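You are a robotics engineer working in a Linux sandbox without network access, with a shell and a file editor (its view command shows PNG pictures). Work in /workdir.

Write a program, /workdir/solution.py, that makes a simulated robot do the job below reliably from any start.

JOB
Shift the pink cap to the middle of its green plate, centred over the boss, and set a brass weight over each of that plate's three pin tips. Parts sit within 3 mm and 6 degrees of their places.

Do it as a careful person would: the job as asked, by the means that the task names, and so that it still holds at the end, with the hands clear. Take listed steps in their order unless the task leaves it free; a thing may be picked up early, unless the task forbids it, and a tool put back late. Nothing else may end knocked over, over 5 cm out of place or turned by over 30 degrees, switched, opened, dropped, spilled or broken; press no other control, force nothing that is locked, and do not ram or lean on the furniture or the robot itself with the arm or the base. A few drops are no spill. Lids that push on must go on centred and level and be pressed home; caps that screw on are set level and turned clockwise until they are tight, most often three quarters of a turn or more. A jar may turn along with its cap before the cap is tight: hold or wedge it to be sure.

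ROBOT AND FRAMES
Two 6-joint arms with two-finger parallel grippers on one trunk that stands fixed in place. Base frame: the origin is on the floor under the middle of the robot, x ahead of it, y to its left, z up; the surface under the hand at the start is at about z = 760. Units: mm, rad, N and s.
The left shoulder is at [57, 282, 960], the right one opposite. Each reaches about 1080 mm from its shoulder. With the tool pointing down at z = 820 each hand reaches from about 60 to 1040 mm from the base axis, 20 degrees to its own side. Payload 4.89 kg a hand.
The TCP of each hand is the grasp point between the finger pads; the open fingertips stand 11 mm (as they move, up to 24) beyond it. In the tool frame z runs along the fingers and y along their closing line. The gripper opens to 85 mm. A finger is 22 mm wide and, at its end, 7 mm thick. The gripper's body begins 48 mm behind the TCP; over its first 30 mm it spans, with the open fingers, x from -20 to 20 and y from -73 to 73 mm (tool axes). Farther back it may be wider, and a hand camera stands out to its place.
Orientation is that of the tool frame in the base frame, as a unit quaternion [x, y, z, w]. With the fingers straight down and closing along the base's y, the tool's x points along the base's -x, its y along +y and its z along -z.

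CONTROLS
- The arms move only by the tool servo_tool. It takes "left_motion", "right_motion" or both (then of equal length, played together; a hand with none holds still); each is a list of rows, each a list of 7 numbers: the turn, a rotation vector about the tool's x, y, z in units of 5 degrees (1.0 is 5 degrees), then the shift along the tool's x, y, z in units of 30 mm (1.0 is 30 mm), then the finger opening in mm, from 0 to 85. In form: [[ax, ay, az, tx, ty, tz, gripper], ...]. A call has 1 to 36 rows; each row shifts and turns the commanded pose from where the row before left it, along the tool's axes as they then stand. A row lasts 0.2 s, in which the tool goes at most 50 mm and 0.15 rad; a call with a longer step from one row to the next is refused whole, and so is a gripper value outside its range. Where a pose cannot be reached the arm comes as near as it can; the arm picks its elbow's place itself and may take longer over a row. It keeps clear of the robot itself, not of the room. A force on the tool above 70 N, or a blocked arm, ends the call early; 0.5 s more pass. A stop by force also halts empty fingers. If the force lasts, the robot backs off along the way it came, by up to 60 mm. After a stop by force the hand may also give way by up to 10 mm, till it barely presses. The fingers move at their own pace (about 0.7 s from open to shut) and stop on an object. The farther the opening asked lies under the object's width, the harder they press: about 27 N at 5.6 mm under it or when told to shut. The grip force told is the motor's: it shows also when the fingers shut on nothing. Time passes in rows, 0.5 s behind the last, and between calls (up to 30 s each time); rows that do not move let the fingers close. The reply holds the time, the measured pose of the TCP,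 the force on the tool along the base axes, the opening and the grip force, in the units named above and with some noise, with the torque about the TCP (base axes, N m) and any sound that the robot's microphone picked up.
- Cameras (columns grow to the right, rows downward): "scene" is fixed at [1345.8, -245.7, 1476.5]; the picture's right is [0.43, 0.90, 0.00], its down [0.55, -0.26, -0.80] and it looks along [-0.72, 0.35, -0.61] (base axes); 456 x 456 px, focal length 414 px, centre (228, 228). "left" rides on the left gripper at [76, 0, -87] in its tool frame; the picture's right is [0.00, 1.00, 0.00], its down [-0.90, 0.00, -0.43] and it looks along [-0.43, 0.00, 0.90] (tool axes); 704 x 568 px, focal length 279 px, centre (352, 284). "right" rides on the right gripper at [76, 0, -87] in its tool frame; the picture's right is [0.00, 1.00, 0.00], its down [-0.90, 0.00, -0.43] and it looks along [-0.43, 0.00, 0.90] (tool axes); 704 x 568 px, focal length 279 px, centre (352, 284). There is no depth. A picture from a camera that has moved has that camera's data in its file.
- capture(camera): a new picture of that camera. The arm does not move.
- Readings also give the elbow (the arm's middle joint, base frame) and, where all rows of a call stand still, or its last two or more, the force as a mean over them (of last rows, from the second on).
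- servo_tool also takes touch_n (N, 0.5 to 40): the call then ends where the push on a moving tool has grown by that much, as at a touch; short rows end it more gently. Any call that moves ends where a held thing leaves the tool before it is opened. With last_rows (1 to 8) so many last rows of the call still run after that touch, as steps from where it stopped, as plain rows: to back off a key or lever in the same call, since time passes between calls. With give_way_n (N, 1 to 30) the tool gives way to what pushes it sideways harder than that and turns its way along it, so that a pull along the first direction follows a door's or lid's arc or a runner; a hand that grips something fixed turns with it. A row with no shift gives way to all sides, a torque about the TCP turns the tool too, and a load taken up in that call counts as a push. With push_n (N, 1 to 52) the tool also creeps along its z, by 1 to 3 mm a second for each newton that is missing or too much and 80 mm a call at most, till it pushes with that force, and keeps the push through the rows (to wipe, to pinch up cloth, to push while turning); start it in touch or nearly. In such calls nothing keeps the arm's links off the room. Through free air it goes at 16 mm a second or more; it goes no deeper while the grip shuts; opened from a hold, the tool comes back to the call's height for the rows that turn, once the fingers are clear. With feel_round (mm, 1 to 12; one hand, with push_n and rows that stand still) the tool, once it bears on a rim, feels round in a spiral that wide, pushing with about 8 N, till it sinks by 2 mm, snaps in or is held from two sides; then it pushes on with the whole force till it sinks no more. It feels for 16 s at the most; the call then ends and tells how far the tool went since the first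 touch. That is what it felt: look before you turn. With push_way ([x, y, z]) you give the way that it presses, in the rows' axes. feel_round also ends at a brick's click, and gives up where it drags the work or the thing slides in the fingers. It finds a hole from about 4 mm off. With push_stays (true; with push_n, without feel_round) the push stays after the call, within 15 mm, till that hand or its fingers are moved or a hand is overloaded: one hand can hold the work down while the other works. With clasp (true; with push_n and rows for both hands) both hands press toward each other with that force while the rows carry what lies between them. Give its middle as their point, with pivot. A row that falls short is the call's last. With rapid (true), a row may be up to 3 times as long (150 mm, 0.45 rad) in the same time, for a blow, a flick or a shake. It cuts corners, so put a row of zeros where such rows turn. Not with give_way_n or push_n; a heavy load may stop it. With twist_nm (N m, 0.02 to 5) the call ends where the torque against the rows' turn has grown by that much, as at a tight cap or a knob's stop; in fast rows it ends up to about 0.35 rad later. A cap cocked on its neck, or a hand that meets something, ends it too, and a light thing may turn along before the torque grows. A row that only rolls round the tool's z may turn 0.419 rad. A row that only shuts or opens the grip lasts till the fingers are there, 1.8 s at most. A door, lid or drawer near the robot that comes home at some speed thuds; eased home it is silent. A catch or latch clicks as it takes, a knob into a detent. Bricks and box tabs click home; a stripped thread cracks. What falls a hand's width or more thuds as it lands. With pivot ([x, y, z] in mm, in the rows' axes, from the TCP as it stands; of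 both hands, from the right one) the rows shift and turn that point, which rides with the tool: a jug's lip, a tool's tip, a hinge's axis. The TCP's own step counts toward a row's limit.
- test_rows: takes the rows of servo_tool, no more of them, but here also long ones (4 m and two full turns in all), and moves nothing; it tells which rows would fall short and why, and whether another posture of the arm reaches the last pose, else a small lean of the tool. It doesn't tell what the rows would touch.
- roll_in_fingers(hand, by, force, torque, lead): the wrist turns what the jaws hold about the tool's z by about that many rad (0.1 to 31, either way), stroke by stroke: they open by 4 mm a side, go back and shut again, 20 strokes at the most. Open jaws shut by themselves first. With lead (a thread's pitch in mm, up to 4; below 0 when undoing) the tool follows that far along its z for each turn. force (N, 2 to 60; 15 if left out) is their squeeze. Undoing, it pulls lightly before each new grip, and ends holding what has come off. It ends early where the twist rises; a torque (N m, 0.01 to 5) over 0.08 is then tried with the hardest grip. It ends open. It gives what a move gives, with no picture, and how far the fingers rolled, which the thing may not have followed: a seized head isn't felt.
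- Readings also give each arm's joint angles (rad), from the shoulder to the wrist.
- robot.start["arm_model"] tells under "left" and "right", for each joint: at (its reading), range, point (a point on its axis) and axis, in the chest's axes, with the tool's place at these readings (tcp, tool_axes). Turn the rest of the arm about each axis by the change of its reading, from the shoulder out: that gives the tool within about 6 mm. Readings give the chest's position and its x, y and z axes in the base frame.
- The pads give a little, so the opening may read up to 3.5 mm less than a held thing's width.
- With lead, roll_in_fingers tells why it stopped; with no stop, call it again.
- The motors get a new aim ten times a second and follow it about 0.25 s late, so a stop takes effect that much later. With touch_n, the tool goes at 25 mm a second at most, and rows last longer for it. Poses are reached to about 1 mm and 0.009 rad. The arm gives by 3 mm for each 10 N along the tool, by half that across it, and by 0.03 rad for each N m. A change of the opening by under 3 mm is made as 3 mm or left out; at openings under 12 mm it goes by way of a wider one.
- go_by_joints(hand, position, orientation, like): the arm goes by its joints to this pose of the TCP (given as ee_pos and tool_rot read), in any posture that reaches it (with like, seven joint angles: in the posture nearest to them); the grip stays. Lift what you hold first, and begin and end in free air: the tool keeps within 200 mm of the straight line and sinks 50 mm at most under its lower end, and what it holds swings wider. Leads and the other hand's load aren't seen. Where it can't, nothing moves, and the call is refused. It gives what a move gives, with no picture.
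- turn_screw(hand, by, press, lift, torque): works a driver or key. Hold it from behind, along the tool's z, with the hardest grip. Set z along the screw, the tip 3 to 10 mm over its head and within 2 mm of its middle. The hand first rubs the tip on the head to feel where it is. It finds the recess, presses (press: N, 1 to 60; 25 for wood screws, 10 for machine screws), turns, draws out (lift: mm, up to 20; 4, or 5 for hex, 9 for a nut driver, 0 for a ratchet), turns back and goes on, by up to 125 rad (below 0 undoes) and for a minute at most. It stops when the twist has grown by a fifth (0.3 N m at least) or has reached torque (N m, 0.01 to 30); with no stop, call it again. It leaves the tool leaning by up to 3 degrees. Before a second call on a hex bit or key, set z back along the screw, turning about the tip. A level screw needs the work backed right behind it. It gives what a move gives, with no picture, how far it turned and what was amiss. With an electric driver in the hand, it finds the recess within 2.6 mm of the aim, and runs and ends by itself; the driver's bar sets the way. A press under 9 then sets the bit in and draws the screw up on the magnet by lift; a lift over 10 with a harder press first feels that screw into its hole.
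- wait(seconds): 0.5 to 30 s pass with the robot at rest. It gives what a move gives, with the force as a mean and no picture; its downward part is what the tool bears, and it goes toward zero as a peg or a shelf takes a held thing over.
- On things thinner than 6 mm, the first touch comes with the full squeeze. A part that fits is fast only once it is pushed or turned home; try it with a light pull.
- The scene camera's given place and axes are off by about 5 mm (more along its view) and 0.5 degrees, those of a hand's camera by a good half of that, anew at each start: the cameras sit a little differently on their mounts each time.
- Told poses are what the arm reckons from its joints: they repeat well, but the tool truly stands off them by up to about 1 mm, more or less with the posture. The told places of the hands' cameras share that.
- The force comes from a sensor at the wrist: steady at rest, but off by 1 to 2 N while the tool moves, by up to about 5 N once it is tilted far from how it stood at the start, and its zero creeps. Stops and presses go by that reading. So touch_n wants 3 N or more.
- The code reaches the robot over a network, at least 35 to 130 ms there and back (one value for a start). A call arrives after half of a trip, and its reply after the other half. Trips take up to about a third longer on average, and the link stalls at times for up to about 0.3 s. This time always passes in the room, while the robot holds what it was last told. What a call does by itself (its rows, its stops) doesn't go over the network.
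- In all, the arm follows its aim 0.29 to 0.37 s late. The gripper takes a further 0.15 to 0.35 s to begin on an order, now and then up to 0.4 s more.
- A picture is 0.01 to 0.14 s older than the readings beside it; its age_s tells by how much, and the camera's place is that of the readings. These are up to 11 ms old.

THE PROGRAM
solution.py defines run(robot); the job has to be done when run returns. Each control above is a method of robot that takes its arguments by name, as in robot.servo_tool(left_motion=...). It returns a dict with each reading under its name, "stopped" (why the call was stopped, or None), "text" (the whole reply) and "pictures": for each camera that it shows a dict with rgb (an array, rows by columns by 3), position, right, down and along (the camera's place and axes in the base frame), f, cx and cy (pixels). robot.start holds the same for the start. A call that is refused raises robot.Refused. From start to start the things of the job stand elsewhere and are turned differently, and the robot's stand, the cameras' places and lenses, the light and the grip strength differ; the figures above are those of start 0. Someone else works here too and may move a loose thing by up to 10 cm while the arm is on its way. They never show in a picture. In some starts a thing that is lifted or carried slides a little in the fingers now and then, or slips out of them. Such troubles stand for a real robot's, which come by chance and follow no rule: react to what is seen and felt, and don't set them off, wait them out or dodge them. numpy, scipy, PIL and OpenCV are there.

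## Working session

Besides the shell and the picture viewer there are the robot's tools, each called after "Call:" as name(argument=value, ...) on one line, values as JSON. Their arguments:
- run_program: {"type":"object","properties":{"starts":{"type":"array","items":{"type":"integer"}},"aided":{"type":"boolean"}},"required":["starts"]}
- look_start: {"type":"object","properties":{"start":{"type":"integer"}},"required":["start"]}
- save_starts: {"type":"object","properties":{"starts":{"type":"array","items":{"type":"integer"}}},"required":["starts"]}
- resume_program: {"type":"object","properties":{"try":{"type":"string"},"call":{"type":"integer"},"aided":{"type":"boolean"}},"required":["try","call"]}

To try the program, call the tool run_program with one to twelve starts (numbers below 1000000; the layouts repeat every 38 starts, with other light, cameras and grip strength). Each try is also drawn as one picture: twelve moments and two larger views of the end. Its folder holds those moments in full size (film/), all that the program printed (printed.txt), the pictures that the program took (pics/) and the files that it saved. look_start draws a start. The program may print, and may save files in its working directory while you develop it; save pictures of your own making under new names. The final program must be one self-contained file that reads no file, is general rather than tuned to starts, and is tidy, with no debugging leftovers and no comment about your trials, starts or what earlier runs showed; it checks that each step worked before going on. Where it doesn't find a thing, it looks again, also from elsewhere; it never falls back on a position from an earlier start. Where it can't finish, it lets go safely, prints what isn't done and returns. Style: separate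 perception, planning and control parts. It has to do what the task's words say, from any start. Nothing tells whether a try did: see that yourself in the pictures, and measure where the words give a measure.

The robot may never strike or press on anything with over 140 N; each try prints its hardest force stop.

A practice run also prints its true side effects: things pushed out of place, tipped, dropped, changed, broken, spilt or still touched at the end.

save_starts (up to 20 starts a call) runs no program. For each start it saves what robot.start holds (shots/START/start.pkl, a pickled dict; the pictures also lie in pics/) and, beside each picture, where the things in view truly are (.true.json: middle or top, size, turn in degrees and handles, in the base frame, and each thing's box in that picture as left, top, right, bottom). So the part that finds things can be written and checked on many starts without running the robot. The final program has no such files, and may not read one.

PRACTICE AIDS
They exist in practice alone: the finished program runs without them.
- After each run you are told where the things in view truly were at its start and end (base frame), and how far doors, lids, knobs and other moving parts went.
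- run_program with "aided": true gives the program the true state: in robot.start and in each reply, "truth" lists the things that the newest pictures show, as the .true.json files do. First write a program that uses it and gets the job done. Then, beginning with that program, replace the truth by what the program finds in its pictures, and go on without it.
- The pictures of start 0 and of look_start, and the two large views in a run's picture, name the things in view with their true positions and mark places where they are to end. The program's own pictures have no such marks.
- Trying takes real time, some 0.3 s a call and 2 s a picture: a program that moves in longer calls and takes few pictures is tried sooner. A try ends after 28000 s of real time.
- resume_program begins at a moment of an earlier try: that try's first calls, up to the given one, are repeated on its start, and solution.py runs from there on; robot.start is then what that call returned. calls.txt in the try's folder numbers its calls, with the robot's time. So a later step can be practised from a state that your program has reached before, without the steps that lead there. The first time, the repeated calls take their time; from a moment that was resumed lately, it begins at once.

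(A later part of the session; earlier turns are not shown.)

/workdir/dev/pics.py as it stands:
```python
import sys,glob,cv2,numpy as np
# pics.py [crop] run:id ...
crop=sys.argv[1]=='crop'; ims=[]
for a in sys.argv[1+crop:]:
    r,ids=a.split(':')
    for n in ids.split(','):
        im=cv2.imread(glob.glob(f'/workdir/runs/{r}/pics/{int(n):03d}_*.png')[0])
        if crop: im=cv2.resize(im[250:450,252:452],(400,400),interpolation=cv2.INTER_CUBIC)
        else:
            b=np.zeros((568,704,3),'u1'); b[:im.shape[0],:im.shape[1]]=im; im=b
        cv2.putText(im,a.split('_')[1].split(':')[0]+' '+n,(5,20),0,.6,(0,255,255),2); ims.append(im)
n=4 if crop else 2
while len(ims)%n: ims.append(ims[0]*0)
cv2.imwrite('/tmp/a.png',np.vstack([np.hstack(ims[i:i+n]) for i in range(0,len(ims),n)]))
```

View /tmp/a.png

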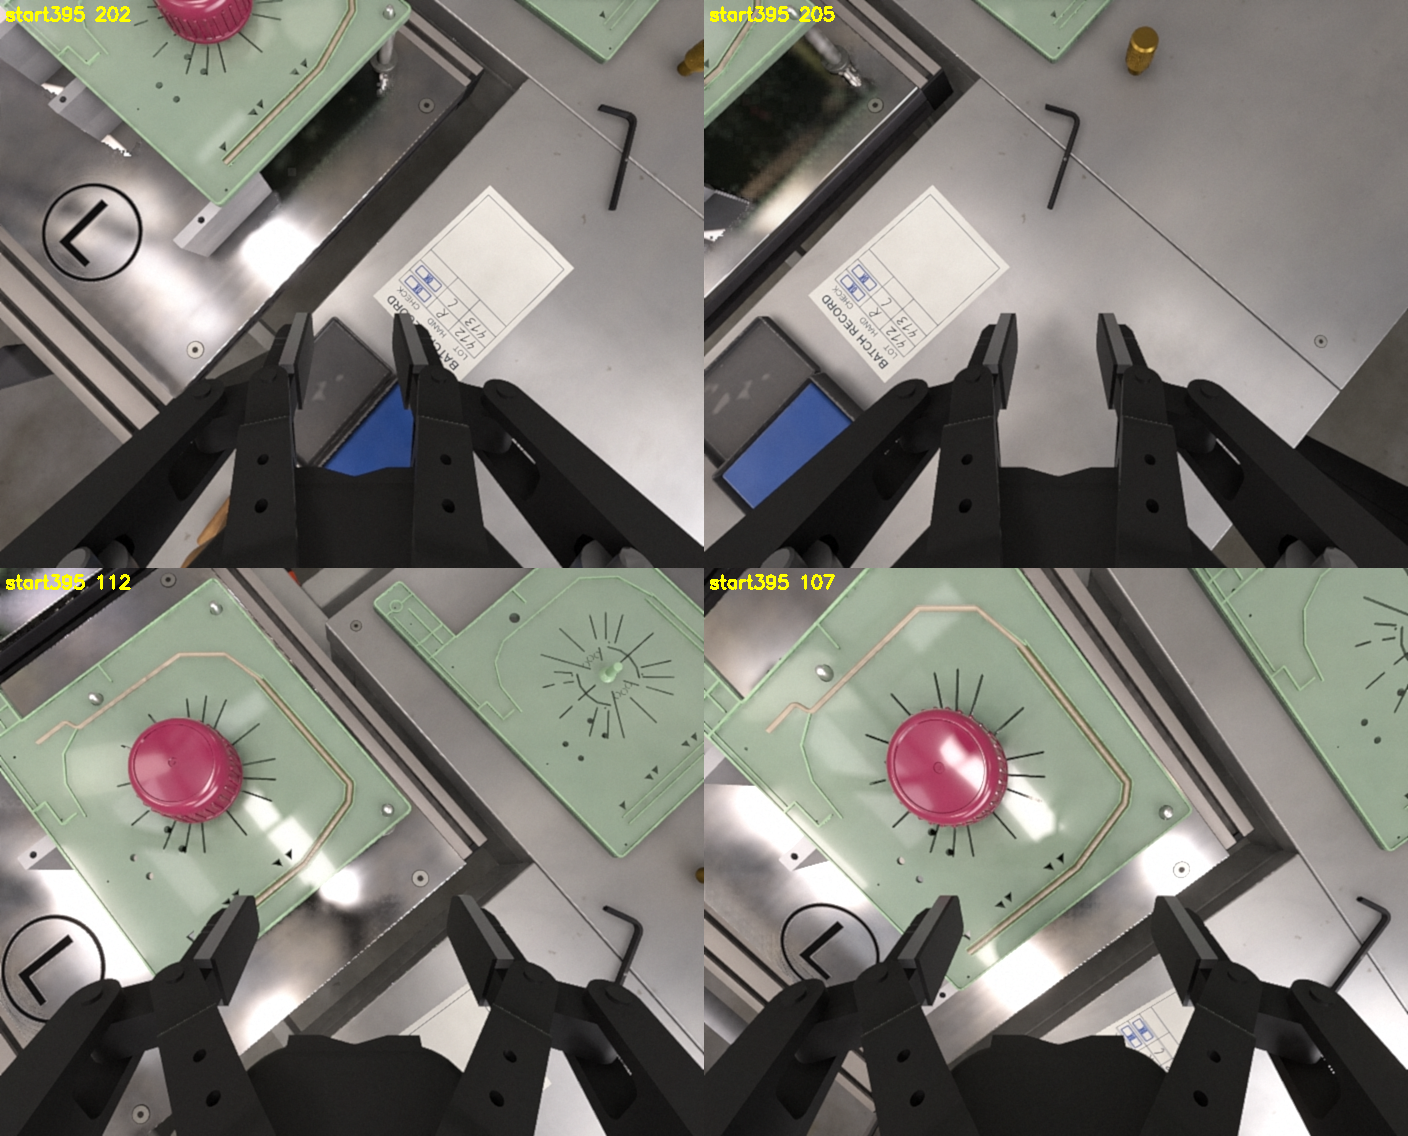

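```bash
cd /workdir && cat src/c_planning.py
```

```text
# ======================================================================================
# Planning
# ======================================================================================

CRUISE_Z = Plate.HEIGHT + 90.0
LOW_Z = BENCH_Z + 85.0  # a part carried at this height just clears what lies on the bench
DRAWER_PULLS = (0.0, 160.0, 140.0, 120.0, 100.0, 80.0)
REST_SPOTS = [(x, y, BENCH_Z - Plate.HEIGHT)  # from the plate
              for x in (-480, -520, -560) for y in (0, -50, 50, -100, 100, -150, 150)]
SPINS = Pose(R=np.array([rotation(UP * turn) for turn in np.arange(0, 360, 3) * DEG]))

Posture = namedtuple("Posture", "tcp wrist angles joint normal slack")
Outlook = namedtuple("Outlook", "height aside turn lean", defaults=(CRUISE_Z, 0.0, 30 * DEG, 30 * DEG))
Stance = namedtuple("Stance", "tool cost")
Move = namedtuple("Move", "arm part source pick target put way cost")


class Arm:
    """One arm: a turning base, two links in an upright plane, and a wrist of three joints."""

    ROLL_LIMIT = 3.02

    def __init__(self, start, side):
        model, chest = start["arm_model"][side], np.array(start["chest position"])
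        points, tcp = np.array(model["point"]) + chest, np.array(model["tcp"]) + chest
        normal, pointing = unit(model["axis"][1]), np.array(model["tool_axes"][2])
        self.side, self.base = side, points[0]
        self.span = norm(cross(points[3] - points[1], normal)) + norm(cross(points[4] - points[3], normal))
        self.hand = (tcp - points[5]) @ pointing
        wrist = tcp - pointing * self.hand
        self.link = abs((wrist - points[5]) @ unit(model["axis"][5]))
        self.offset = (wrist - self.base) @ normal
        self.parked = leaning(self.base + [300.0, np.sign(self.base[1]) * 190.0, 140.0], np.pi, 0.0)
        self.barred = []  # places that the wrist was sent to in vain

    def heading(self, place):
        x, y, _ = (place - self.base).T
        return np.arctan2(y, x) - np.arcsin(np.clip(self.offset / np.hypot(x, y), -1, 1))

    def posture(self, tool):
        """The TCP, the wrist's place, angles and first joint, the normal of the arm's plane and the reach to spare.

        The tool may be one pose or a stack of them.
        """
        x, y, z = np.moveaxis(tool.R, -1, 0)
        wrist = tool.p - z * self.hand
        heading = self.heading(wrist)
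        ahead, normal = level(heading), level(heading + np.pi / 2)
        link = np.cross(z, normal)
        link /= np.linalg.norm(link, axis=-1, keepdims=True) + 1e-9
        angles = np.array([np.arctan2(link[..., 2], (link * ahead).sum(-1)),
                           np.arccos(np.clip((z * normal).sum(-1), -1, 1)),
                           np.arctan2((link * y).sum(-1), -(link * x).sum(-1))])
        joint = wrist - self.link * link
        slack = self.span - np.linalg.norm(joint - self.offset * normal - self.base, axis=-1)
        return Posture(tool.p, wrist, angles, joint, normal, slack)

    def balls(self, posture):
        """Middles and radii of balls that cover the wrist, the forearm's end and the housing beside that."""
        ends = [posture.joint - share * self.offset * posture.normal for share in (0.0, 0.95, 1.15)]
        return np.stack([posture.wrist, *ends], -2), np.array([62.0, 62.0, 60.0, 42.0])

    def allows(self, posture, spare=1.5):
        """Whether the posture is in reach and keeps off the trunk, the bench and the other arm as it is parked."""
        fine = (posture.slack > spare) & (posture.slack < 500) & (abs(posture.angles[2]) < self.ROLL_LIMIT)
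        for place in posture.tcp, posture.wrist, posture.joint:
            mirrored = place * [1, -1, 1]
            fine &= place[..., 0] > self.base[0] + 150
            fine &= (apart(mirrored, self.base) > 330) & (apart(mirrored, self.parked.p) > 200)
        return fine & (posture.joint[..., 2] > BENCH_Z + 105) & is_new(posture.wrist, self.barred, 60.0)

    def within_reach(self, tool):
        """The tool pose, drawn in toward the base if the arm would fall short of it."""
        posture = self.posture(tool)
        return tool.shifted(level(self.heading(posture.wrist)) * min(posture.slack - 1.0, 0.0))

    def path(self, start, goal):
        """A function from 0..1 to tool poses on the way, on which no wrist joint winds up."""
        step = start.step_to(goal)
        if norm(step[3:]) < 0.1 and norm(step[:3]) < 200:
            return lambda share: start.nudged(share * step)
        first, last = self.posture(start), self.posture(goal)

        def pose_at(share):
            wrist = first.wrist + share * (last.wrist - first.wrist)
            pitch, swing, roll = first.angles + share * (last.angles - first.angles)
            ahead = level(self.heading(wrist))
            normal, link = cross(UP, ahead), ahead * np.cos(pitch) + UP * np.sin(pitch)
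            z = normal * np.cos(swing) + cross(normal, link) * np.sin(swing)
            p = np.r_[(wrist + z * self.hand)[:2], start.p[2] + share * (goal.p[2] - start.p[2])]
            return Pose(p, np.column_stack([-link, cross(link, z), z])).spun(roll)

        return pose_at

    def viewpoints(self, mount, place, outlook):
        """Yields tool poses that point the camera toward a place, the truest to the outlook first.

        The outlook tells how far the camera is turned off the arm's heading, and how far it stands aside.
        """
        height, aside, turn, lean = outlook
        azimuth = self.heading(place) + np.sign(self.offset) * turn
        compromises = [(shift, less) for shift in range(-140, 141, 20) for less in (0, 15, 30, 45)]
        for shift, less in sorted(compromises, key=lambda pair: abs(pair[0]) + 3 * pair[1]):
            tool = leaning(UP * height, azimuth, lean - less * DEG)
            eye = tool @ mount
            sight = eye.R @ [0.0, -0.3, 1.0]
            spot = eye.p + sight * (place[2] - eye.p[2]) / sight[2]
            yield tool.shifted(place - spot + level(azimuth + np.pi / 2) * aside + level(self.heading(place)) * shift)


class Gripper:
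    """The shape of a hand, in the tool frame."""

    PAD_WIDTH, MARGIN = 22.0, 3.0
    BULK = np.array([(0, y, -70, 22) for y in (-50, -25, 0, 25, 50)]
                    + [(x, y, z, 12) for x, z in ((76, -87), (88, -112)) for y in (-20, 0, 20)]
                    + [(55, 0, -100, 20), (-45, 0, -115, 25), (0, 0, -110, 45), (0, 0, -170, 48)], float)

    @staticmethod
    def tip(opening):
        """How far the fingertips stand beyond the TCP: they move on an arc."""
        return np.sqrt(57.15 ** 2 - (opening / 2 - 5.2) ** 2) - 33.15

    @staticmethod
    def hides(eye, place):
        """Whether the fingers may stand between the hand's camera, at this pose, and a place."""
        right, down, along = eye.local(place)
        return down > max(0.05 * along, abs(right) - 0.5 * along)

    @classmethod
    def fingertips(cls, opening):
        return np.array([(0.0, side * (opening / 2 + 3.5), cls.tip(opening)) for side in (-1, 1)])

    @classmethod
    def balls(cls, part):
        """Balls (x, y, z, radius) that cover the hand while it opens and shuts on the part."""
        finger = [(0, 11, 0), (0, 11, 7.5), (9, 11, 8), (18, 11, 9), (28, 11, 12), (38, 14, 20), (50, 18, 28)]
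        return np.r_[[(x * breadth, side * (opening / 2 + out), cls.tip(opening) - back, 0.0)
                      for opening, rows in ((part.opening, finger), (2 * part.radius, finger[:2]))
                      for back, breadth, out in rows for x in (-1, 0, 1) for side in (-1, 1)], cls.BULK]

    @classmethod
    def grasps(cls, part):
        """Every firm grasp across the part, as a Stance in its frame, the best first."""
        tip, flank = cls.tip(2 * part.radius), UP * np.arange(part.flank[0] + 0.25, part.flank[1], 0.5)[:, None]
        grasps = []
        for pitch in np.arange(-175, 181, 5) * DEG:
            centred = leaning(flank.mean(0), 0.0, pitch)
            for across in (-8, -6, -4, -2, 0, 2, 4, 6, 8):
                for depth in (0, 2, 4, 7, 11):
                    tool = centred @ Pose((-across, 0.0, depth - tip))
                    x, _, z = tool.local(flank).T
                    contact = 0.5 * ((abs(x) < cls.PAD_WIDTH / 2 - cls.MARGIN) & (z < tip - 1.0)).sum()
                    if contact >= 7.5:
                        grasps.append(Stance(tool, 0.3 * (np.ptp(part.flank) - contact)
                                             + 0.015 * across ** 2 + 0.04 * (11 - depth)))
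        return sorted(grasps, key=lambda grasp: grasp.cost)


class Surroundings:
    """What the hand has to keep off: the fixture, as it stands round the plate, and loose parts."""

    BLOCKS = [((-128, -111), (121, 115), 2.0),       # the plate with its glue bead
              ((115, 75), (198, 115), 3.0),          # its tab
              ((-128, 110), (121, 157), -3.0),       # the blocks that carry it
              ((-205, 323), (235, 334), 65.0)]       # the drawer's front pane
    GUARD = ((-230, 333), (1000, 373), 100.0)        # the fixed rail over the shut drawer's front
    ENDS = [((-700, 215), (-255, 900), 40.0),        # the bench's ends, with tall things and controls
            ((-700, -1200), (400, -690), 40.0),
            ((-290, -1200), (400, -740), 150.0)]
    WORK_AREA = ((-700, -590), (220, 333))           # where a part can be fetched from
    SLOT_X = -235.0                                  # the bench ends here, with a slot before the drawer
    CLUTTER = 12.0                                   # allowed for on bench that was not seen to be bare

    def __init__(self, plate, loose=(), felt=(), bare=()):
        """Loose parts are given as (part, pose), felt things as the places touched."""
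        self.plate, self.shut, self.bare = plate, plate.shut, bare
        low, high, top = self.GUARD
        self.guard = (np.subtract(low, (0, plate.pull)), np.subtract(high, (0, plate.pull)), top)
        self.posts = [(plate.pose.p, 7.0, plate.pose.p[2] + 13.0)]
        self.posts += [(pin, 5.0, pin[2] + Plate.PIN_HEIGHT) for pin in plate.pose.place(Plate.PINS)]
        for part, pose in loose:
            points = pose.place(part.points)
            self.posts.append((pose.p, apart(points, pose.p).max() + 2.0, points[:, 2].max() + 2.0))
        self.posts += [(place, 4.0, place[2] + 2.0) for place in felt]

    def clearance(self, middles, radii, part, pose):
        """How far each ball stays off everything on its way down to the part at this pose."""
        lowest = np.where(radii > 0, BENCH_Z + self.CLUTTER * is_new(pose.p, self.bare), BENCH_Z - 4)
        clear = np.minimum(middles[..., 2] - np.maximum(part.foot(pose), lowest),
                           self._off(self.BLOCKS + [self.guard], self.plate.pose.local(middles)))
        for place, radius, top in self.posts:
            clear = np.minimum(clear, np.maximum(apart(middles, place) - radius, middles[..., 2] - top))
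        return clear - radii

    @staticmethod
    def _off(blocks, points):
        """How far each point stays beside or above all of the blocks."""
        gaps = []
        for low, high, top in blocks:
            beside = np.linalg.norm(points[..., :2] - np.clip(points[..., :2], low, high), axis=-1)
            gaps.append(np.maximum(np.where(beside > 0, beside, -np.inf), points[..., 2] - top))
        return np.min(gaps, axis=0)

    def admits(self, arm, posture):
        """Whether the arm can take the posture and stays off the things at the bench's ends."""
        middles, radii = arm.balls(posture)
        return arm.allows(posture) & (self._off(self.ENDS, self.shut.local(middles)) > radii + 8).all(-1)

    def way(self, arm, pick, put):
        """Tool poses from over the pick to over the put, such that a part that slips out stays on the bench.

        They keep low over the bench, and cross the slot by the shortest way.
        """
        on_bench = [self.shut.local(tool.p)[0] < self.SLOT_X for tool in (pick, put)]
        if all(on_bench):
            return [pick.at_height(LOW_Z), put.at_height(LOW_Z)]
        start, goal = pick.at_height(CRUISE_Z), put.at_height(CRUISE_Z)
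        gate = self.plate.pose.place((self.SLOT_X - 45, np.clip(self.plate.pose.local(pick.p)[1], -50, 50), 0.0))
        share = apart(pick.p, gate) / (apart(pick.p, gate) + apart(gate, put.p))
        gate = Pose(gate, arm.path(start, goal)(share).R).at_height(LOW_Z)
        if on_bench[0] and self.admits(arm, arm.posture(gate)):
            return [pick.at_height(LOW_Z), gate, gate.at_height(CRUISE_Z), goal]
        return [start, goal]

    def in_work_area(self, place):
        local = self.shut.local(place)[:2]
        return bool((local == np.clip(local, *self.WORK_AREA)).all())

    def kept_in(self, tool):
        """The tool pose, moved aside if the hand would come low over either end of the work area."""
        (_, right), (_, left) = self.WORK_AREA
        _, y, z = self.shut.local(tool.p)
        return tool.shifted(self.shut.R[:, 1] * (np.clip(y, right, left - 65) - y)) if z < 150 else tool


class Planner:
    """Chooses arm, grasp and tool poses to bring one kind of part from one pose to another."""

    MOST_LEAN = 72 * DEG

    def __init__(self, part, arms):
        self.part, self.arms = part, arms
        self.grasps, self.balls = Gripper.grasps(part), Gripper.balls(part)

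    def stance(self, arm, grasp, pose, surroundings):
        """The best tool pose for this grasp of the part at this pose, or None."""
        tools = pose @ SPINS @ grasp
        lean, skew = np.arccos(np.clip(-tools.axis[:, 2], -1, 1)), abs(tools.R[:, 2, 1])
        usable = (lean < self.MOST_LEAN) & (skew < 0.26)
        if not usable.any():
            return None
        posture = arm.posture(tools)
        usable &= surroundings.admits(arm, posture) & arm.allows(arm.posture(tools.at_height(CRUISE_Z)))
        k = np.flatnonzero(usable)
        if not len(k):
            return None
        middles, radii = arm.balls(posture)
        middles = np.concatenate([middles[k], self.balls[:, :3] @ tools.R[k].transpose(0, 2, 1) + tools.p[k, None]], 1)
        radii = np.r_[radii, self.balls[:, 3]]
        clear = surroundings.clearance(middles, radii, self.part, pose)
        least, bulk = clear.min(1), clear[:, radii > 0].min(1)
        roll, slack = posture.angles[2, k] * np.sign(arm.offset), posture.slack[k]
        cost = (np.maximum(6 - least, 0) + 0.05 * np.maximum(12 - least, 0) + 0.02 * np.maximum(50 - bulk, 0)
                + 0.15 * np.maximum(25 - slack, 0) + 0.3 * np.maximum(5 - slack, 0) + 6 * skew[k]
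                + 0.6 * abs(lean[k] - 15 * DEG) + 0.15 * abs(roll - 2.6) + 10 * np.maximum(abs(roll) - 2.92, 0))
        cost[(least < 2.5) | (bulk < 8)] = np.inf
        best = cost.argmin()
        return Stance(Pose(tools.p[k[best]], tools.R[k[best]]), cost[best]) if np.isfinite(cost[best]) else None

    def _from_above(self, grasp, *poses):
        """Whether the grasp can come from far enough above with the part at each of the poses."""
        return all(abs(angle(grasp.axis, -UP) - angle(pose.axis, UP)) < self.MOST_LEAN for pose in poses)

    def reaches(self, source, target, surroundings):
        """Whether there is any move from source to target in one grasp."""
        return any(all(self.stance(arm, grasp.tool, pose, surroundings) for pose in (target, source))
                   for grasp in self.grasps if self._from_above(grasp.tool, source, target) for arm in self.arms)

    def direct(self, source, target, surroundings):
        """The best move from source to target in one grasp, or None."""
        best, grasps = None, [grasp for grasp in self.grasps if self._from_above(grasp.tool, source, target)]
        for handicap, arm in enumerate(self.arms):
            for grasp in grasps:
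                limit = (best.cost if best else np.inf) - grasp.cost - 1.5 * handicap
                if limit <= 0:
                    break
                put = self.stance(arm, grasp.tool, target, surroundings)
                pick = put and put.cost < limit and self.stance(arm, grasp.tool, source, surroundings)
                if pick and put.cost + pick.cost < limit:
                    cost = grasp.cost + put.cost + pick.cost + 1.5 * handicap
                    way = surroundings.way(arm, pick.tool, put.tool)
                    best = Move(arm, self.part, source, pick.tool, target, put.tool, way, cost)
        return best

    def detour(self, source, surroundings):
        """A move to a bare spot that leaves the part more upright or easier to take, or None.

        No grasp turns the cap right over, but set on its rim past its balance it settles on its mouth.
        """
        for tilt in np.multiply(self.part.tilts, DEG):
            spots = [spot for spot in surroundings.bare
                     if tilt < angle(source.axis, UP) - 20 * DEG or is_new(spot, [source.p])]
            azimuths = np.multiply((120, -120, 90, -90) if np.sin(tilt) > 0.1 else (0,), DEG)
            for spot, azimuth in product(spots, azimuths):
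                rest = self.part.resting(spot, UP * np.cos(tilt) + level(azimuth) * np.sin(tilt), BENCH_Z)
                move = self.direct(source, rest, surroundings)
                if move:
                    return move
        return None


def aligned(tool, held, target):
    """The tool pose nearest to this one that has the held part exactly at the target."""
    now = tool @ held
    R = rotation(cross(now.axis, target.axis) / np.sinc(angle(now.axis, target.axis) / np.pi)) @ tool.R
    return Pose(target.p - R @ held.p, R)
```

```bash
cd /workdir && cat src/d_control.py
```

```text
# ======================================================================================
# Control
# ======================================================================================

class Hand:
    """Drives one arm and its gripper, and takes its pictures."""

    ROWS_PER_CALL = 36

    def __init__(self, robot, side):
        self.robot, self.side = robot, side
        self.arm, self.camera = Arm(robot.start, side), Camera()
        self.readings, self.opening = robot.start, 85.0
        self.aim = self.pose
        self.mount = self.aim.inverse() @ View(robot.start["pictures"][side], self.camera).told

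    def reading(self, name):
        return self.readings[f"{self.side}_{name}"]

    @property
    def pose(self):
        return Pose(self.reading("ee_pos"), Rotation.from_quat(self.reading("tool_rot")).as_matrix())

    def look(self):
        return View(self.robot.capture(camera=self.side)["pictures"][self.side], self.camera)

    def look_from(self, tool):
        self.travel(tool)
        return self.look()

    def _play(self, poses, **options):
        """Sends the tool through the poses. Tells why it was stopped, or None."""
        for first in range(0, len(poses), self.ROWS_PER_CALL):
            rows, aim = [], self.aim
            for pose in map(self.arm.within_reach, poses[first:first + self.ROWS_PER_CALL]):
                step, aim = aim.step_to(pose), pose
                rows.append([*np.r_[step[3:] / (5 * DEG), step[:3] / 30].tolist(), self.opening])
            try:
                self.readings = self.robot.servo_tool(**{f"{self.side}_motion": rows}, **options)
            except self.robot.Refused as refusal:
                raise Trouble(f"a move was refused: {refusal}") from refusal
            self.aim = self.pose if self.readings["stopped"] else aim
            if self.readings["stopped"]:
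                return self.readings["stopped"]
        return None

    def _way(self, start, goal, stride):
        """Poses from start to goal, at most a stride apart, easing in and out."""
        path = self.arm.path(start, goal)
        samples = [path(share) for share in np.linspace(0, 1, 13)]
        steps = np.array([a.step_to(b) for a, b in zip(samples, samples[1:])])
        rows = 12 * max(np.linalg.norm(steps[:, :3], axis=1).max() / stride,
                        np.linalg.norm(steps[:, 3:], axis=1).max() / 0.13)
        count = int(rows) + (4 if rows > 2 else 1)
        speeds = np.minimum(np.minimum(np.arange(count) + 1, count - np.arange(count)), 3 if rows > 2 else 1)
        return [path(share) for share in np.cumsum(speeds) / speeds.sum()]

    def move(self, *goals, stride=42.0):
        """Goes through free air by way of the goals, comes to rest and checks that it arrived."""
        poses = [pose for a, b in zip((self.aim, *goals), goals) for pose in self._way(a, b, stride)]
        stopped = self._play(poses + poses[-1:] * 2)
        miss = self.aim.step_to(self.pose)
        miss = max(norm(miss[:3]), 100 * norm(miss[3:]))
        if miss > 6.0 or "leant on" in self.readings["text"]:
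            back = poses[:-5:-1]
            self._play(back + back[-1:] * 2)
            stopped = f"the {self.side} hand did not get where it was sent"
        if miss > 2.0:
            self.aim = self.pose
        if stopped:
            if "held thing" not in stopped:
                self.arm.barred.append(self.arm.posture(goals[-1]).wrist)
            raise Trouble(stopped.split(";")[0])

    def travel(self, goal):
        """Goes to the goal above everything that stands on the bench."""
        def lifted(pose):
            return [pose.at_height(CRUISE_Z)] if pose.p[2] < CRUISE_Z - 1 else []

        self.move(*lifted(self.aim), *lifted(goal), goal)

    def feel(self, goal, stride, force):
        """Creeps toward the goal until the tool meets that force. Tells whether it did."""
        count = int(norm(goal.p - self.aim.p) / stride) + 1
        path = self.arm.path(self.aim, goal)
        return self._play([path((i + 1) / count) for i in range(count)], touch_n=force) is not None

    def feel_round(self, force, width):
        """Bears down and circles till the tool sinks or is held from two sides."""
        self._play([self.aim] * 4, push_n=force, push_way=(-UP @ self.aim.R).tolist(), feel_round=width)
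        self.aim = self.pose

    def set_opening(self, opening):
        self.opening = float(opening)
        self._play([self.aim] * 4)

    def holds(self, part):
        return self.opening < 2 * part.radius and abs(self.reading("opening") - 2 * part.radius + 1) < 4


class Carry:
    """Carries out one planned move: takes the part, watches it in the fingers and sets it down."""

    TOUCH_N = 4.5
    HOVER = 20.0
    SLACK_TO_CIRCLE = 15.0  # an outstretched arm has no room to feel round for a pin; it just lowers again

    def __init__(self, hand, move):
        self.hand, self.move, self.part = hand, move, move.part
        self.seen, self.obstacles, self.blocked = None, [], False

    @property
    def held(self):
        """The part's pose in the tool frame."""
        return self.hand.mount @ self.seen

    def pick(self):
        hand, part, pick = self.hand, self.part, self.move.pick
        closing = pick.R[:, 1]
        rise = unit(UP - closing * closing[2])
        hand.opening = part.opening
        hand.travel(pick.shifted(rise * 45))
        view = hand.look()
        if part.fills(view, self.move.source) < 0.8:
            raise Trouble(f"the {part.name} is no longer where it was seen")
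        source = part.follow(view, self.move.source, 1.5, 0.3)
        pick = pick.shifted((source.p - self.move.source.p) * [1, 1, 0])
        if hand.feel(pick, stride=5.0, force=8.0):
            if norm(hand.pose.p - pick.p) > 4:
                self.obstacles = list(hand.pose.place(Gripper.fingertips(part.opening)))
                raise Trouble(f"the fingers met something on their way down to the {part.name}")
            hand.move(hand.aim.shifted(UP * 1.5))
        hand.set_opening(2 * part.radius - 8)
        if not hand.holds(part):
            raise Trouble(f"the fingers did not shut on the {part.name}")
        view = hand.look()
        pose = part.follow(view, hand.pose @ self._between_pads(hand.pose.inverse() @ source), 1.5, 0.4)
        self.seen = view.told.inverse() @ pose
        log("pick", part.name, source.p - self.move.source.p, "held", self.held.p, "planned", (pick.inverse() @ self.move.source).p, hand.reading("opening"), hand.reading("finger_force"))
        if part.fills(view, pose) < 0.6:
            raise Trouble(f"the {part.name} does not sit in the fingers as planned")
        hand.move(hand.aim.shifted(rise * 30), stride=15.0)

    @staticmethod
    def _between_pads(held):
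        """Shut fingers centre a part and set its axis along their pads."""
        flat = np.array([1.0, 0.0, 1.0])
        z, y = unit(held.axis * flat), np.array([0.0, 1.0, 0.0])
        return Pose(held.p * flat, np.column_stack([cross(y, z), y, z]))

    def watch(self):
        """Takes a picture and follows the part, which may have slid. Gives the view and the pose."""
        view = self.hand.look()
        guess = view.told @ self.seen
        pose = self.part.follow(view, guess, 0.9, 2.5)
        log("slid", pose.p - guess.p, angle(pose.axis, guess.axis) / DEG)
        self.seen = view.told.inverse() @ pose
        return view, pose

    def put(self, plate=None):
        """Sets the part down at its target, which is taken relative to the plate if one is given."""
        hand, part, target = self.hand, self.part, self.move.target
        hover = aligned(self.move.put, self.held, target).shifted(UP * self.HOVER)
        hand.move(*self.move.way, stride=24.0)
        hand.move(hover.at_height(hand.aim.p[2]))
        self.blocked = hand.feel(hover, stride=5.0, force=8.0) and hand.holds(part)
        if self.blocked:
            raise Trouble(f"something stands where the {part.name} is to go")
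        for _ in range(3):
            if not hand.holds(part):
                raise Trouble(f"the {part.name} slipped out of the fingers")
            hand.move(hand.aim.at_height(hover.p[2]), hover, stride=10.0)
            view, pose = self.watch()
            if plate:
                target = plate.seen_in(view) @ plate.pose.inverse() @ self.move.target
            if self._lower(pose, target, over_pin=plate and part is WEIGHT):
                return self.release()
        raise Trouble(f"the {part.name} does not come to rest at its place")

    def _lower(self, pose, target, over_pin):
        """Lowers the part from its pose till it bears. Tells whether it then rests at the target."""
        hand = self.hand
        tool, held = aligned(hand.aim, hand.aim.inverse() @ pose, target), hand.pose.inverse() @ pose
        hand.move(tool.shifted(UP * 9), stride=10.0)
        bears = hand.feel(tool.shifted(UP * -11), stride=1.2, force=self.TOUCH_N)
        log("put", self.part.name, bears, (hand.pose @ held).p - target.p, "slack", hand.arm.posture(tool).slack)
        sits_high = bears and hand.holds(self.part) and (hand.pose @ held).p[2] > target.p[2] + 1.2
        if over_pin and sits_high:
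            if hand.arm.posture(tool).slack > self.SLACK_TO_CIRCLE:
                hand.feel_round(force=9.0, width=4.0)
            log("round", (hand.pose @ held).p - target.p, hand.readings["stopped"])
            bears = hand.feel(hand.aim.shifted(UP * -10), stride=1.2, force=self.TOUCH_N)
            log("round2", bears, (hand.pose @ held).p - target.p, hand.reading("contact_force"))
        miss = (hand.pose @ held).p - target.p
        return bears and hand.holds(self.part) and norm(miss[:2]) < 4.5 and miss[2] < (3.0 if over_pin else 7.0)

    def release(self):
        self.hand.set_opening(self.part.opening)
        self.hand.move(self.hand.aim.shifted(UP * 40), stride=12.0)

    def has_dropped(self):
        return self.seen is not None and not self.hand.holds(self.part)

    def give_up(self):
        """Takes a part that is still held back to where it came from, and lets go."""
        hand, pick = self.hand, self.move.pick
        if self.seen is not None and hand.holds(self.part):
            if apart(hand.aim.p, pick.p) > 8:
                with reporting():
                    hand.travel(pick.shifted(UP * 25))
            hand.feel(hand.aim.shifted(UP * (pick.p[2] - 10 - hand.aim.p[2])), stride=2.0, force=self.TOUCH_N)
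        self.release()


class Drawer:
    """Slides the drawer by the block that sticks out from under the plate's near corner."""

    GRASP = leaning((-120.7, 133.2, 5.7), 90 * DEG, 35 * DEG)
    BLOCK_WIDTH, OPENING, GIVE, MOST_FORCE = 10.0, 36.0, 2.5, 30.0

    @classmethod
    def slide(cls, hand, plate, pull):
        """Brings the drawer so far out, or home if the pull is zero. Gives the pull that the hand felt."""
        grasp = plate.pose @ cls.GRASP
        hand.opening = cls.OPENING
        hand.travel(grasp.shifted(UP * 45))
        try:
            if hand.feel(grasp, stride=5.0, force=8.0):
                raise Trouble("the fingers met something on their way down to the drawer")
            hand.set_opening(0.0)
            if abs(hand.reading("opening") - cls.BLOCK_WIDTH) > 3:
                raise Trouble("the fingers did not shut on the drawer's block")
            beyond = plate.pulled(pull + np.sign(pull - plate.pull) * cls.GIVE)
            hand.feel(beyond.pose @ cls.GRASP, stride=4.0, force=cls.MOST_FORCE)
            log("drawer", pull, hand.pose.p - grasp.p, hand.readings["stopped"], hand.reading("contact_force"))
            return plate.pull + (hand.pose.p - grasp.p) @ plate.pose.R[:, 1]
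        finally:
            hand.set_opening(cls.OPENING)
            hand.move(hand.aim.shifted(UP * 40), stride=12.0)
```

```bash
cd /workdir && cat src/e_job.py
```

```text
# ======================================================================================
# The job
# ======================================================================================

Goal = namedtuple("Goal", "name part place")

GOALS = [Goal("the cap over the boss", CAP, (0.0, 0.0, 0.0)),
         Goal("a weight over the far corner pin", WEIGHT, tuple(Plate.PINS[0])),
         Goal("a weight over the pin of the far side", WEIGHT, tuple(Plate.PINS[1])),
         Goal("a weight over the near corner pin", WEIGHT, tuple(Plate.PINS[2]))]


class Job:
    """Looks, plans and acts in turn until every goal is seen to be met."""

    ROUNDS, MOST_DETOURS, MOST_BLOCKS = 60, 14, 3
    LOOKOUTS = [(560, -50), (850, 150), (560, 300), (820, -200), (520, -350), (950, 350), (400, 400)]

    def __init__(self, robot):
        self.robot = robot
        self.hands = {side: Hand(robot, side) for side in ("left", "right")}
        self.cameras = {"scene": Camera(), **{side: hand.camera for side, hand in self.hands.items()}}
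        self.hand, self.calibrated, self.plate = None, set(), None
        self.arms = [hand.arm for hand in self.hands.values()]
        self.planners = {part: Planner(part, self.arms) for part in (CAP, WEIGHT)}
        views = [View(picture, self.cameras[name]) for name, picture in robot.start["pictures"].items()]
        self.clues = {part: part.places(views) for part in (CAP, WEIGHT)}
        self.open_goals, self.unchecked = list(GOALS), None
        self.attempts, self.dead_ends, self.detours = Counter(), Counter(), 0
        self.allowance = {goal: np.zeros(3) for goal in GOALS}  # aims off, against a miss that was seen
        self.obstacles = []

    def do(self):
        for place in self.clues[CAP][:1] + 2 * self.LOOKOUTS:
            with reporting():
                self.find_plate(place)
                break
        for _ in range(self.ROUNDS if self.plate else 0):
            goals = [goal for goal in self.open_goals if self.dead_ends[goal] < 2]
            with reporting():
                if sum(len(arm.barred) for arm in self.arms) > self.MOST_BLOCKS:
                    return
                elif self.unchecked:
                    self.audit()
                elif not goals:
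                    return
                elif not self.advance(goals[0]):
                    self.dead_ends[goals[0]] += 1

    def finish(self):
        """Shuts the drawer, takes the hands clear and tells what is left undone."""
        if self.plate:
            with reporting():
                self.set_drawer(0.0)
        for hand in self.hands.values():
            with reporting():
                hand.travel(hand.arm.parked)
        undone = [goal.name for goal in self.open_goals]
        undone += [f"checking {self.unchecked.name}"] if self.unchecked else []
        undone += ["shutting the drawer"] if self.plate and self.plate.pull else []
        print(f"Not done: {'; '.join(undone)}." if undone else "Done: the cap and the three weights are in place.")

    # ---- Looking ---------------------------------------------------------------------

    def use(self, hand):
        """Makes this the working hand; the other one gets out of its way."""
        if hand is not self.hand:
            other = next(other for other in self.hands.values() if other is not hand)
            other.travel(other.arm.parked)
            self.hand = hand
        if self.plate and hand not in self.calibrated:
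            self.calibrate(self.plate, spread=1.0, turn=0.2 * DEG)
            self.calibrated.add(hand)

    def views_of(self, place, *outlooks):
        """Pictures of a place, one for each outlook, by a hand that can take them, from another side if need be."""
        hands = sorted(self.hands.values(), key=lambda hand: hand is not self.hand)
        for hand, further in product(hands, np.multiply((0, 60, 120, 180), DEG)):
            turned = [outlook._replace(turn=outlook.turn + further) for outlook in outlooks]
            tools = [self.viewpoint(hand, place, outlook) for outlook in turned]
            if all(tools):
                self.use(hand)
                return [hand.look_from(tool) for tool in tools]
        return []

    def viewpoint(self, hand, place, outlook):
        """A tool pose over the work area from which to see a place clear of the fingers, or None."""
        tools = hand.arm.viewpoints(hand.mount, place, outlook)
        for tool in map(Surroundings(self.plate).kept_in, tools) if self.plate else tools:
            if hand.arm.allows(hand.arm.posture(tool), spare=20.0) and not Gripper.hides(tool @ hand.mount, place):
                return tool
        return None

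    def overview(self, place):
        return self.views_of(np.r_[place[:2], BENCH_Z], Outlook(height=1000.0))

    def survey(self, place):
        """Wide views of a place: from a hand high above it and from the fixed camera."""
        views = self.overview(place)
        return views + [View(self.robot.capture(camera="scene")["pictures"]["scene"], self.cameras["scene"])]

    def sight_plate(self, place):
        """The rough pose of the glued plate, if it is round about a place."""
        for view in self.overview(place):
            plate = Plate.search(view, place)
            if plate:
                return Pose(np.r_[plate.pose.p[:2], Plate.HEIGHT], plate.pose.R)
        raise Trouble("the glued plate is not to be seen from here")

    def find_plate(self, place):
        pose = self.calibrate(Plate(self.sight_plate(place)), spread=8.0, turn=3 * DEG)
        if pose is None:
            raise Trouble("the plate does not look the same from all sides")
        self.plate, self.calibrated = Plate(pose), {self.hand}

    def calibrate(self, plate, spread, turn):
        """Finds how the working hand's camera sits, from views of the plate at several turns and leans.

        Gives the plate's pose as these views have it, or None if they don't agree.
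        """
        hand = self.hand
        tools = [self.viewpoint(hand, plate.pose.p, Outlook(turn=aside * DEG, lean=lean * DEG))
                 for aside, lean in ((30, 50), (30, 15), (100, 10), (165, -15))]
        views = [hand.look_from(tool) for tool in tools if tool]
        if views:
            pose, agreeing = plate.fit(views, spread, turn, calibrate=hand.camera)
            log("calibrated", hand.side, len(views), pose.p, agreeing, hand.camera.correction.p)
            if agreeing >= 80 * len(views):
                return pose
        hand.camera.correction = Pose()
        return None

    def target(self, goal):
        return self.plate.pose @ Pose(goal.place + UP * goal.part.half_height)

    def settled(self):
        """The parts that are in their places, as (part, pose)."""
        return [(goal.part, self.target(goal)) for goal in GOALS if goal not in self.open_goals]

    def loose(self, part, places):
        """Those of the places that lie in the work area and are not taken by a settled part."""
        taken = [pose.p for kind, pose in self.settled() if kind is part]
        return [place for place in filter(Surroundings(self.plate).in_work_area, places)
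                if is_new(place, taken, part.radius)]

    def note(self, part, places):
        """Makes these the first clues to where such parts are."""
        self.clues[part] = places + [clue for clue in self.clues[part] if is_new(clue, places)]

    def inspect(self, part, place, known):
        """Looks closely at a place. Gives the pose of a part there that isn't known yet, or None, and the views."""
        views = self.views_of(place, Outlook(aside=120.0), Outlook(aside=-120.0))
        for third_look in False, True:
            if third_look:
                views += self.views_of(place, Outlook(lean=5 * DEG, turn=60 * DEG))
            nearby = [other for other in self.loose(part, part.places(views))
                      if apart(other, place) < 150 and is_new(other, known, part.radius)]
            for other in sorted(nearby, key=lambda other: apart(other, place))[:3]:
                sighting = part.identify(views, other)
                log("inspect", part.name, place, other, sighting.pose.p, sighting.pose.axis, sighting.score)
                if sighting.score > 0.66:
                    return sighting.pose, views
            if not nearby:
                break
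        return None, views

    def find(self, part):
        """Yields the loose parts of this kind, each with the views that show it. It looks all over if need be."""
        looked_at, found = [], []
        for lookout in [None] + self.LOOKOUTS:
            if lookout:
                self.note(part, self.loose(part, part.places(self.survey(lookout)))[:4])
            for place in self.loose(part, self.clues[part])[:5]:
                if is_new(place, looked_at + found):
                    pose, views = self.inspect(part, place, found)
                    looked_at.append(place)
                    if pose:
                        found.append(pose.p)
                        yield pose, views

    def audit(self):
        """Looks at the plate and notes which goals are met, the newest one with most care."""
        self.set_drawer(0.0)
        newest = self.unchecked
        place = (self.target(newest).p + self.plate.pose.p) / 2
        views = self.views_of(place, Outlook(aside=110.0, height=910.0), Outlook(aside=-110.0, height=910.0))
        met = []
        for goal in (goal for goal in GOALS if goal not in self.open_goals):
            target, miss = self.target(goal).p, self.miss(goal, views)
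            fresh_cap = goal is newest and goal.part is CAP
            tolerance = 1.7 if fresh_cap and self.attempts[goal] < 3 else 2.8
            if norm(miss) > tolerance:
                miss = self.miss(goal, self.views_of(target, Outlook(aside=70.0), Outlook(aside=-70.0, lean=15 * DEG)))
            if norm(miss) <= tolerance:
                met.append(goal)
            else:
                self.note(goal.part, [target])
                if fresh_cap and norm(miss) < 5:
                    self.allowance[goal] -= 0.8 * miss
        self.open_goals, self.unchecked = [goal for goal in GOALS if goal not in met], None

    def miss(self, goal, views):
        """The level shift from the goal's place to where the views show its part; endless if they don't."""
        if views:
            target = self.plate.seen_in(*views) @ self.plate.pose.inverse() @ self.target(goal)
            sighting = goal.part.fit_resting(views, target)
            log("audit", goal.name, sighting.pose.p - target.p, sighting.score)
            if sighting.score > 0.5:
                return (sighting.pose.p - target.p) * [1, 1, 0]
        return np.full(3, np.inf)

    def neighbours(self, part, source, views):
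        """The parts other than the one at the source, settled or shown by the views, the nearest first."""
        others = [(kind, pose) for kind, pose in self.settled() if apart(pose.p, source.p) > 5]
        for kind in CAP, WEIGHT:
            count = sum(goal.part is kind for goal in self.open_goals)
            for place in self.loose(kind, kind.places(views))[:2 * count]:
                if apart(place, source.p) > part.radius + kind.radius - 4:
                    sighting = kind.identify(views, place)
                    log("neighbour", kind.name, place, apart(place, source.p), sighting.pose.p, sighting.score)
                    if sighting.score > 0.55 and apart(sighting.pose.p, source.p) > part.radius:
                        others.append((kind, sighting.pose))
        return sorted(others, key=lambda other: apart(other[1].p, source.p))

    # ---- Acting ----------------------------------------------------------------------

    def set_drawer(self, pull):
        """Slides the drawer until the plate is seen to stand so far out."""
        slides = 0
        while abs(self.plate.pull - pull) > (5.0 if pull else 0.0):
            slides += 1
            if slides > 3:
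                raise Trouble("the drawer does not slide")
            self.use(self.hands["left"])
            with reporting():
                self.plate = self.plate.pulled(Drawer.slide(self.hand, self.plate, pull))
            seen = self.plate.pull + self.plate.pose.local(self.sight_plate(self.plate.pose.p).p)[1]
            log("drawer seen", self.plate.pull, seen)
            self.plate = self.plate.pulled(seen if seen > 3.0 else 0.0)

    def in_reach(self, goal, pull):
        """Whether a hand could bring the goal's part from the bench to its place with the drawer so far out."""
        plate = self.plate.pulled(pull)
        shift = plate.pose.p - self.plate.pose.p
        surroundings = Surroundings(plate, [(part, pose.shifted(shift)) for part, pose in self.settled()])
        source = goal.part.resting(plate.shut.place(REST_SPOTS[0]), UP, BENCH_Z)
        return self.planners[goal.part].reaches(source, self.target(goal).shifted(shift), surroundings)

    def bring_in_reach(self, goal):
        """Leaves the drawer shut if that will do, or else pulls it out. Tells whether the goal is then in reach."""
        for pull in DRAWER_PULLS:
            if self.in_reach(goal, pull):
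                self.set_drawer(pull)
                if self.in_reach(goal, self.plate.pull):
                    return True
        return False

    def bare_spots(self, part, source):
        """Looks for bare bench, where the part lies and in front of the plate."""
        spots = list(self.plate.shut.place(REST_SPOTS))
        middle = np.mean(spots, axis=0)
        if abs(part.foot(source) - BENCH_Z) < 3:
            spots.insert(0, np.r_[source.p[:2], BENCH_Z])
        for turn in 15, 90:
            views = self.views_of(middle, Outlook(height=1090.0, lean=5 * DEG, turn=turn * DEG))
            bare = [spot for spot in spots if any(is_bare(view, spot, part, source) for view in views)]
            log("bare", len(bare))
            if bare:
                return bare[:5]
        return []

    def set_aside(self, part, source, others):
        """Moves a part to a bare spot, more upright if it can. Tells whether there was such a move."""
        if self.detours >= self.MOST_DETOURS:
            return False
        surroundings = Surroundings(self.plate, others, self.obstacles, self.bare_spots(part, source))
        move = self.planners[part].detour(source, surroundings)
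        if move:
            self.open_goals = [goal for goal in GOALS
                               if goal in self.open_goals or apart(self.target(goal).p, source.p) < 5]
            self.carry_out(move)
            self.detours += 1
            self.note(part, [move.target.p])
        return bool(move)

    def make_room(self, part, source, others):
        """Moves a neighbour that may stand in the fingers' way. Tells whether there was such a move."""
        return any(self.set_aside(*other, [(part, source)] + [rest for rest in others if rest is not other])
                   for other in others if apart(other[1].p, source.p) < part.radius + other[0].radius + 45)

    def advance(self, goal):
        """One move to the goal, or one that makes it easier. Tells whether there was one."""
        part, stuck = goal.part, []
        self.arms.sort(key=lambda arm: arm is not self.hand.arm)
        if not self.bring_in_reach(goal):
            print(f"No hand reaches far enough to set {goal.name}.")
            return False
        for source, views in self.find(part):
            others = self.neighbours(part, source, views)
            surroundings = Surroundings(self.plate, others, self.obstacles)
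            move = self.planners[part].direct(source, self.target(goal).shifted(self.allowance[goal]), surroundings)
            if move:
                self.carry_out(move, self.plate)
                self.open_goals.remove(goal)
                self.attempts[goal] += 1
                self.dead_ends.clear()
                self.unchecked = goal
                return True
            if self.set_aside(part, source, others):
                return True
            stuck.append((source, others))
            if apart(source.p, self.target(goal).p) < 2 * part.radius + 10:
                break  # it leaves no room there for another one
        if any(self.make_room(part, source, others) for source, others in stuck):
            return True
        print(f"There is no {part.name} that can be taken.")
        self.obstacles = []
        return False

    def carry_out(self, move, plate=None):
        log("move", move.arm.side, move.cost, move.target.p, move.target.axis, "pick", move.pick.p, move.pick.axis, move.pick.R[:, 0], "put", move.put.axis, move.put.R[:, 0])
        part = move.part
        self.use(self.hands[move.arm.side])
        self.clues[part] = [clue for clue in self.clues[part] if is_new(clue, [move.source.p])]
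        carry = Carry(self.hand, move)
        try:
            carry.pick()
            carry.put(plate)
        except TROUBLES:
            self.note(part, [move.source.p])
            self.obstacles += carry.obstacles
            if carry.has_dropped():
                self.note(part, [np.r_[self.hand.pose.p[:2], move.source.p[2]]])
            if carry.blocked:
                self.note(WEIGHT, [move.target.p])
            carry.give_up()
            raise


def run(robot):
    job = Job(robot)
    try:
        job.do()
    finally:
        job.finish()
```

```bash
cd /workdir && python dev/pics.py 032_start395:171,179,222,228; cat dev/hook.py; cat dev/build.sh dev/clean.sh; cat dev/txt.py
```

```text
import pickle as _pickle
_run = run


class _Spy:
    def __init__(self, robot):
        self.r, self.start, self.Refused, self.rec = robot, robot.start, robot.Refused, []

    def __getattr__(self, name):
        def call(**kw):
            out = getattr(self.r, name)(**kw)
            self.rec.append((name, {k: v for k, v in out.items() if k not in ("pictures",)},
                             {c: {k: v for k, v in p.items() if k != "rgb"} for c, p in out.get("pictures", {}).items()} if name == "capture" else None))
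            return out
        return call


def run(robot):
    spy = _Spy(robot)
    try:
        _run(spy)
    finally:
        _pickle.dump(spy.rec, open("rec.pkl", "wb"))
cd /workdir; cat src/*.py dev/log.py > dev/sol.py; [ -n "$1" ] && cp dev/sol.py solution.py; true
cd /workdir; cat src/*.py | grep -v '^ *log(' > solution.py
from held import *
r=sys.argv[1]; pat=sys.argv[2] if len(sys.argv)>2 else ''
import re
for rr in sorted(glob.glob(f'/workdir/runs/{r}*')):
  for i,(n,d,p) in enumerate(pickle.load(open(rr+'/rec.pkl','rb')),1):
    for l in d.get('text','').splitlines():
        if not re.match(r'(left|right)_|clock|chest|(left|right) joints allow|truth',l) and (re.search(pat,l) if pat else 'force on the tool changed' not in l and n!='capture'): print(os.path.basename(rr),i,n[:5],l[:230])
```

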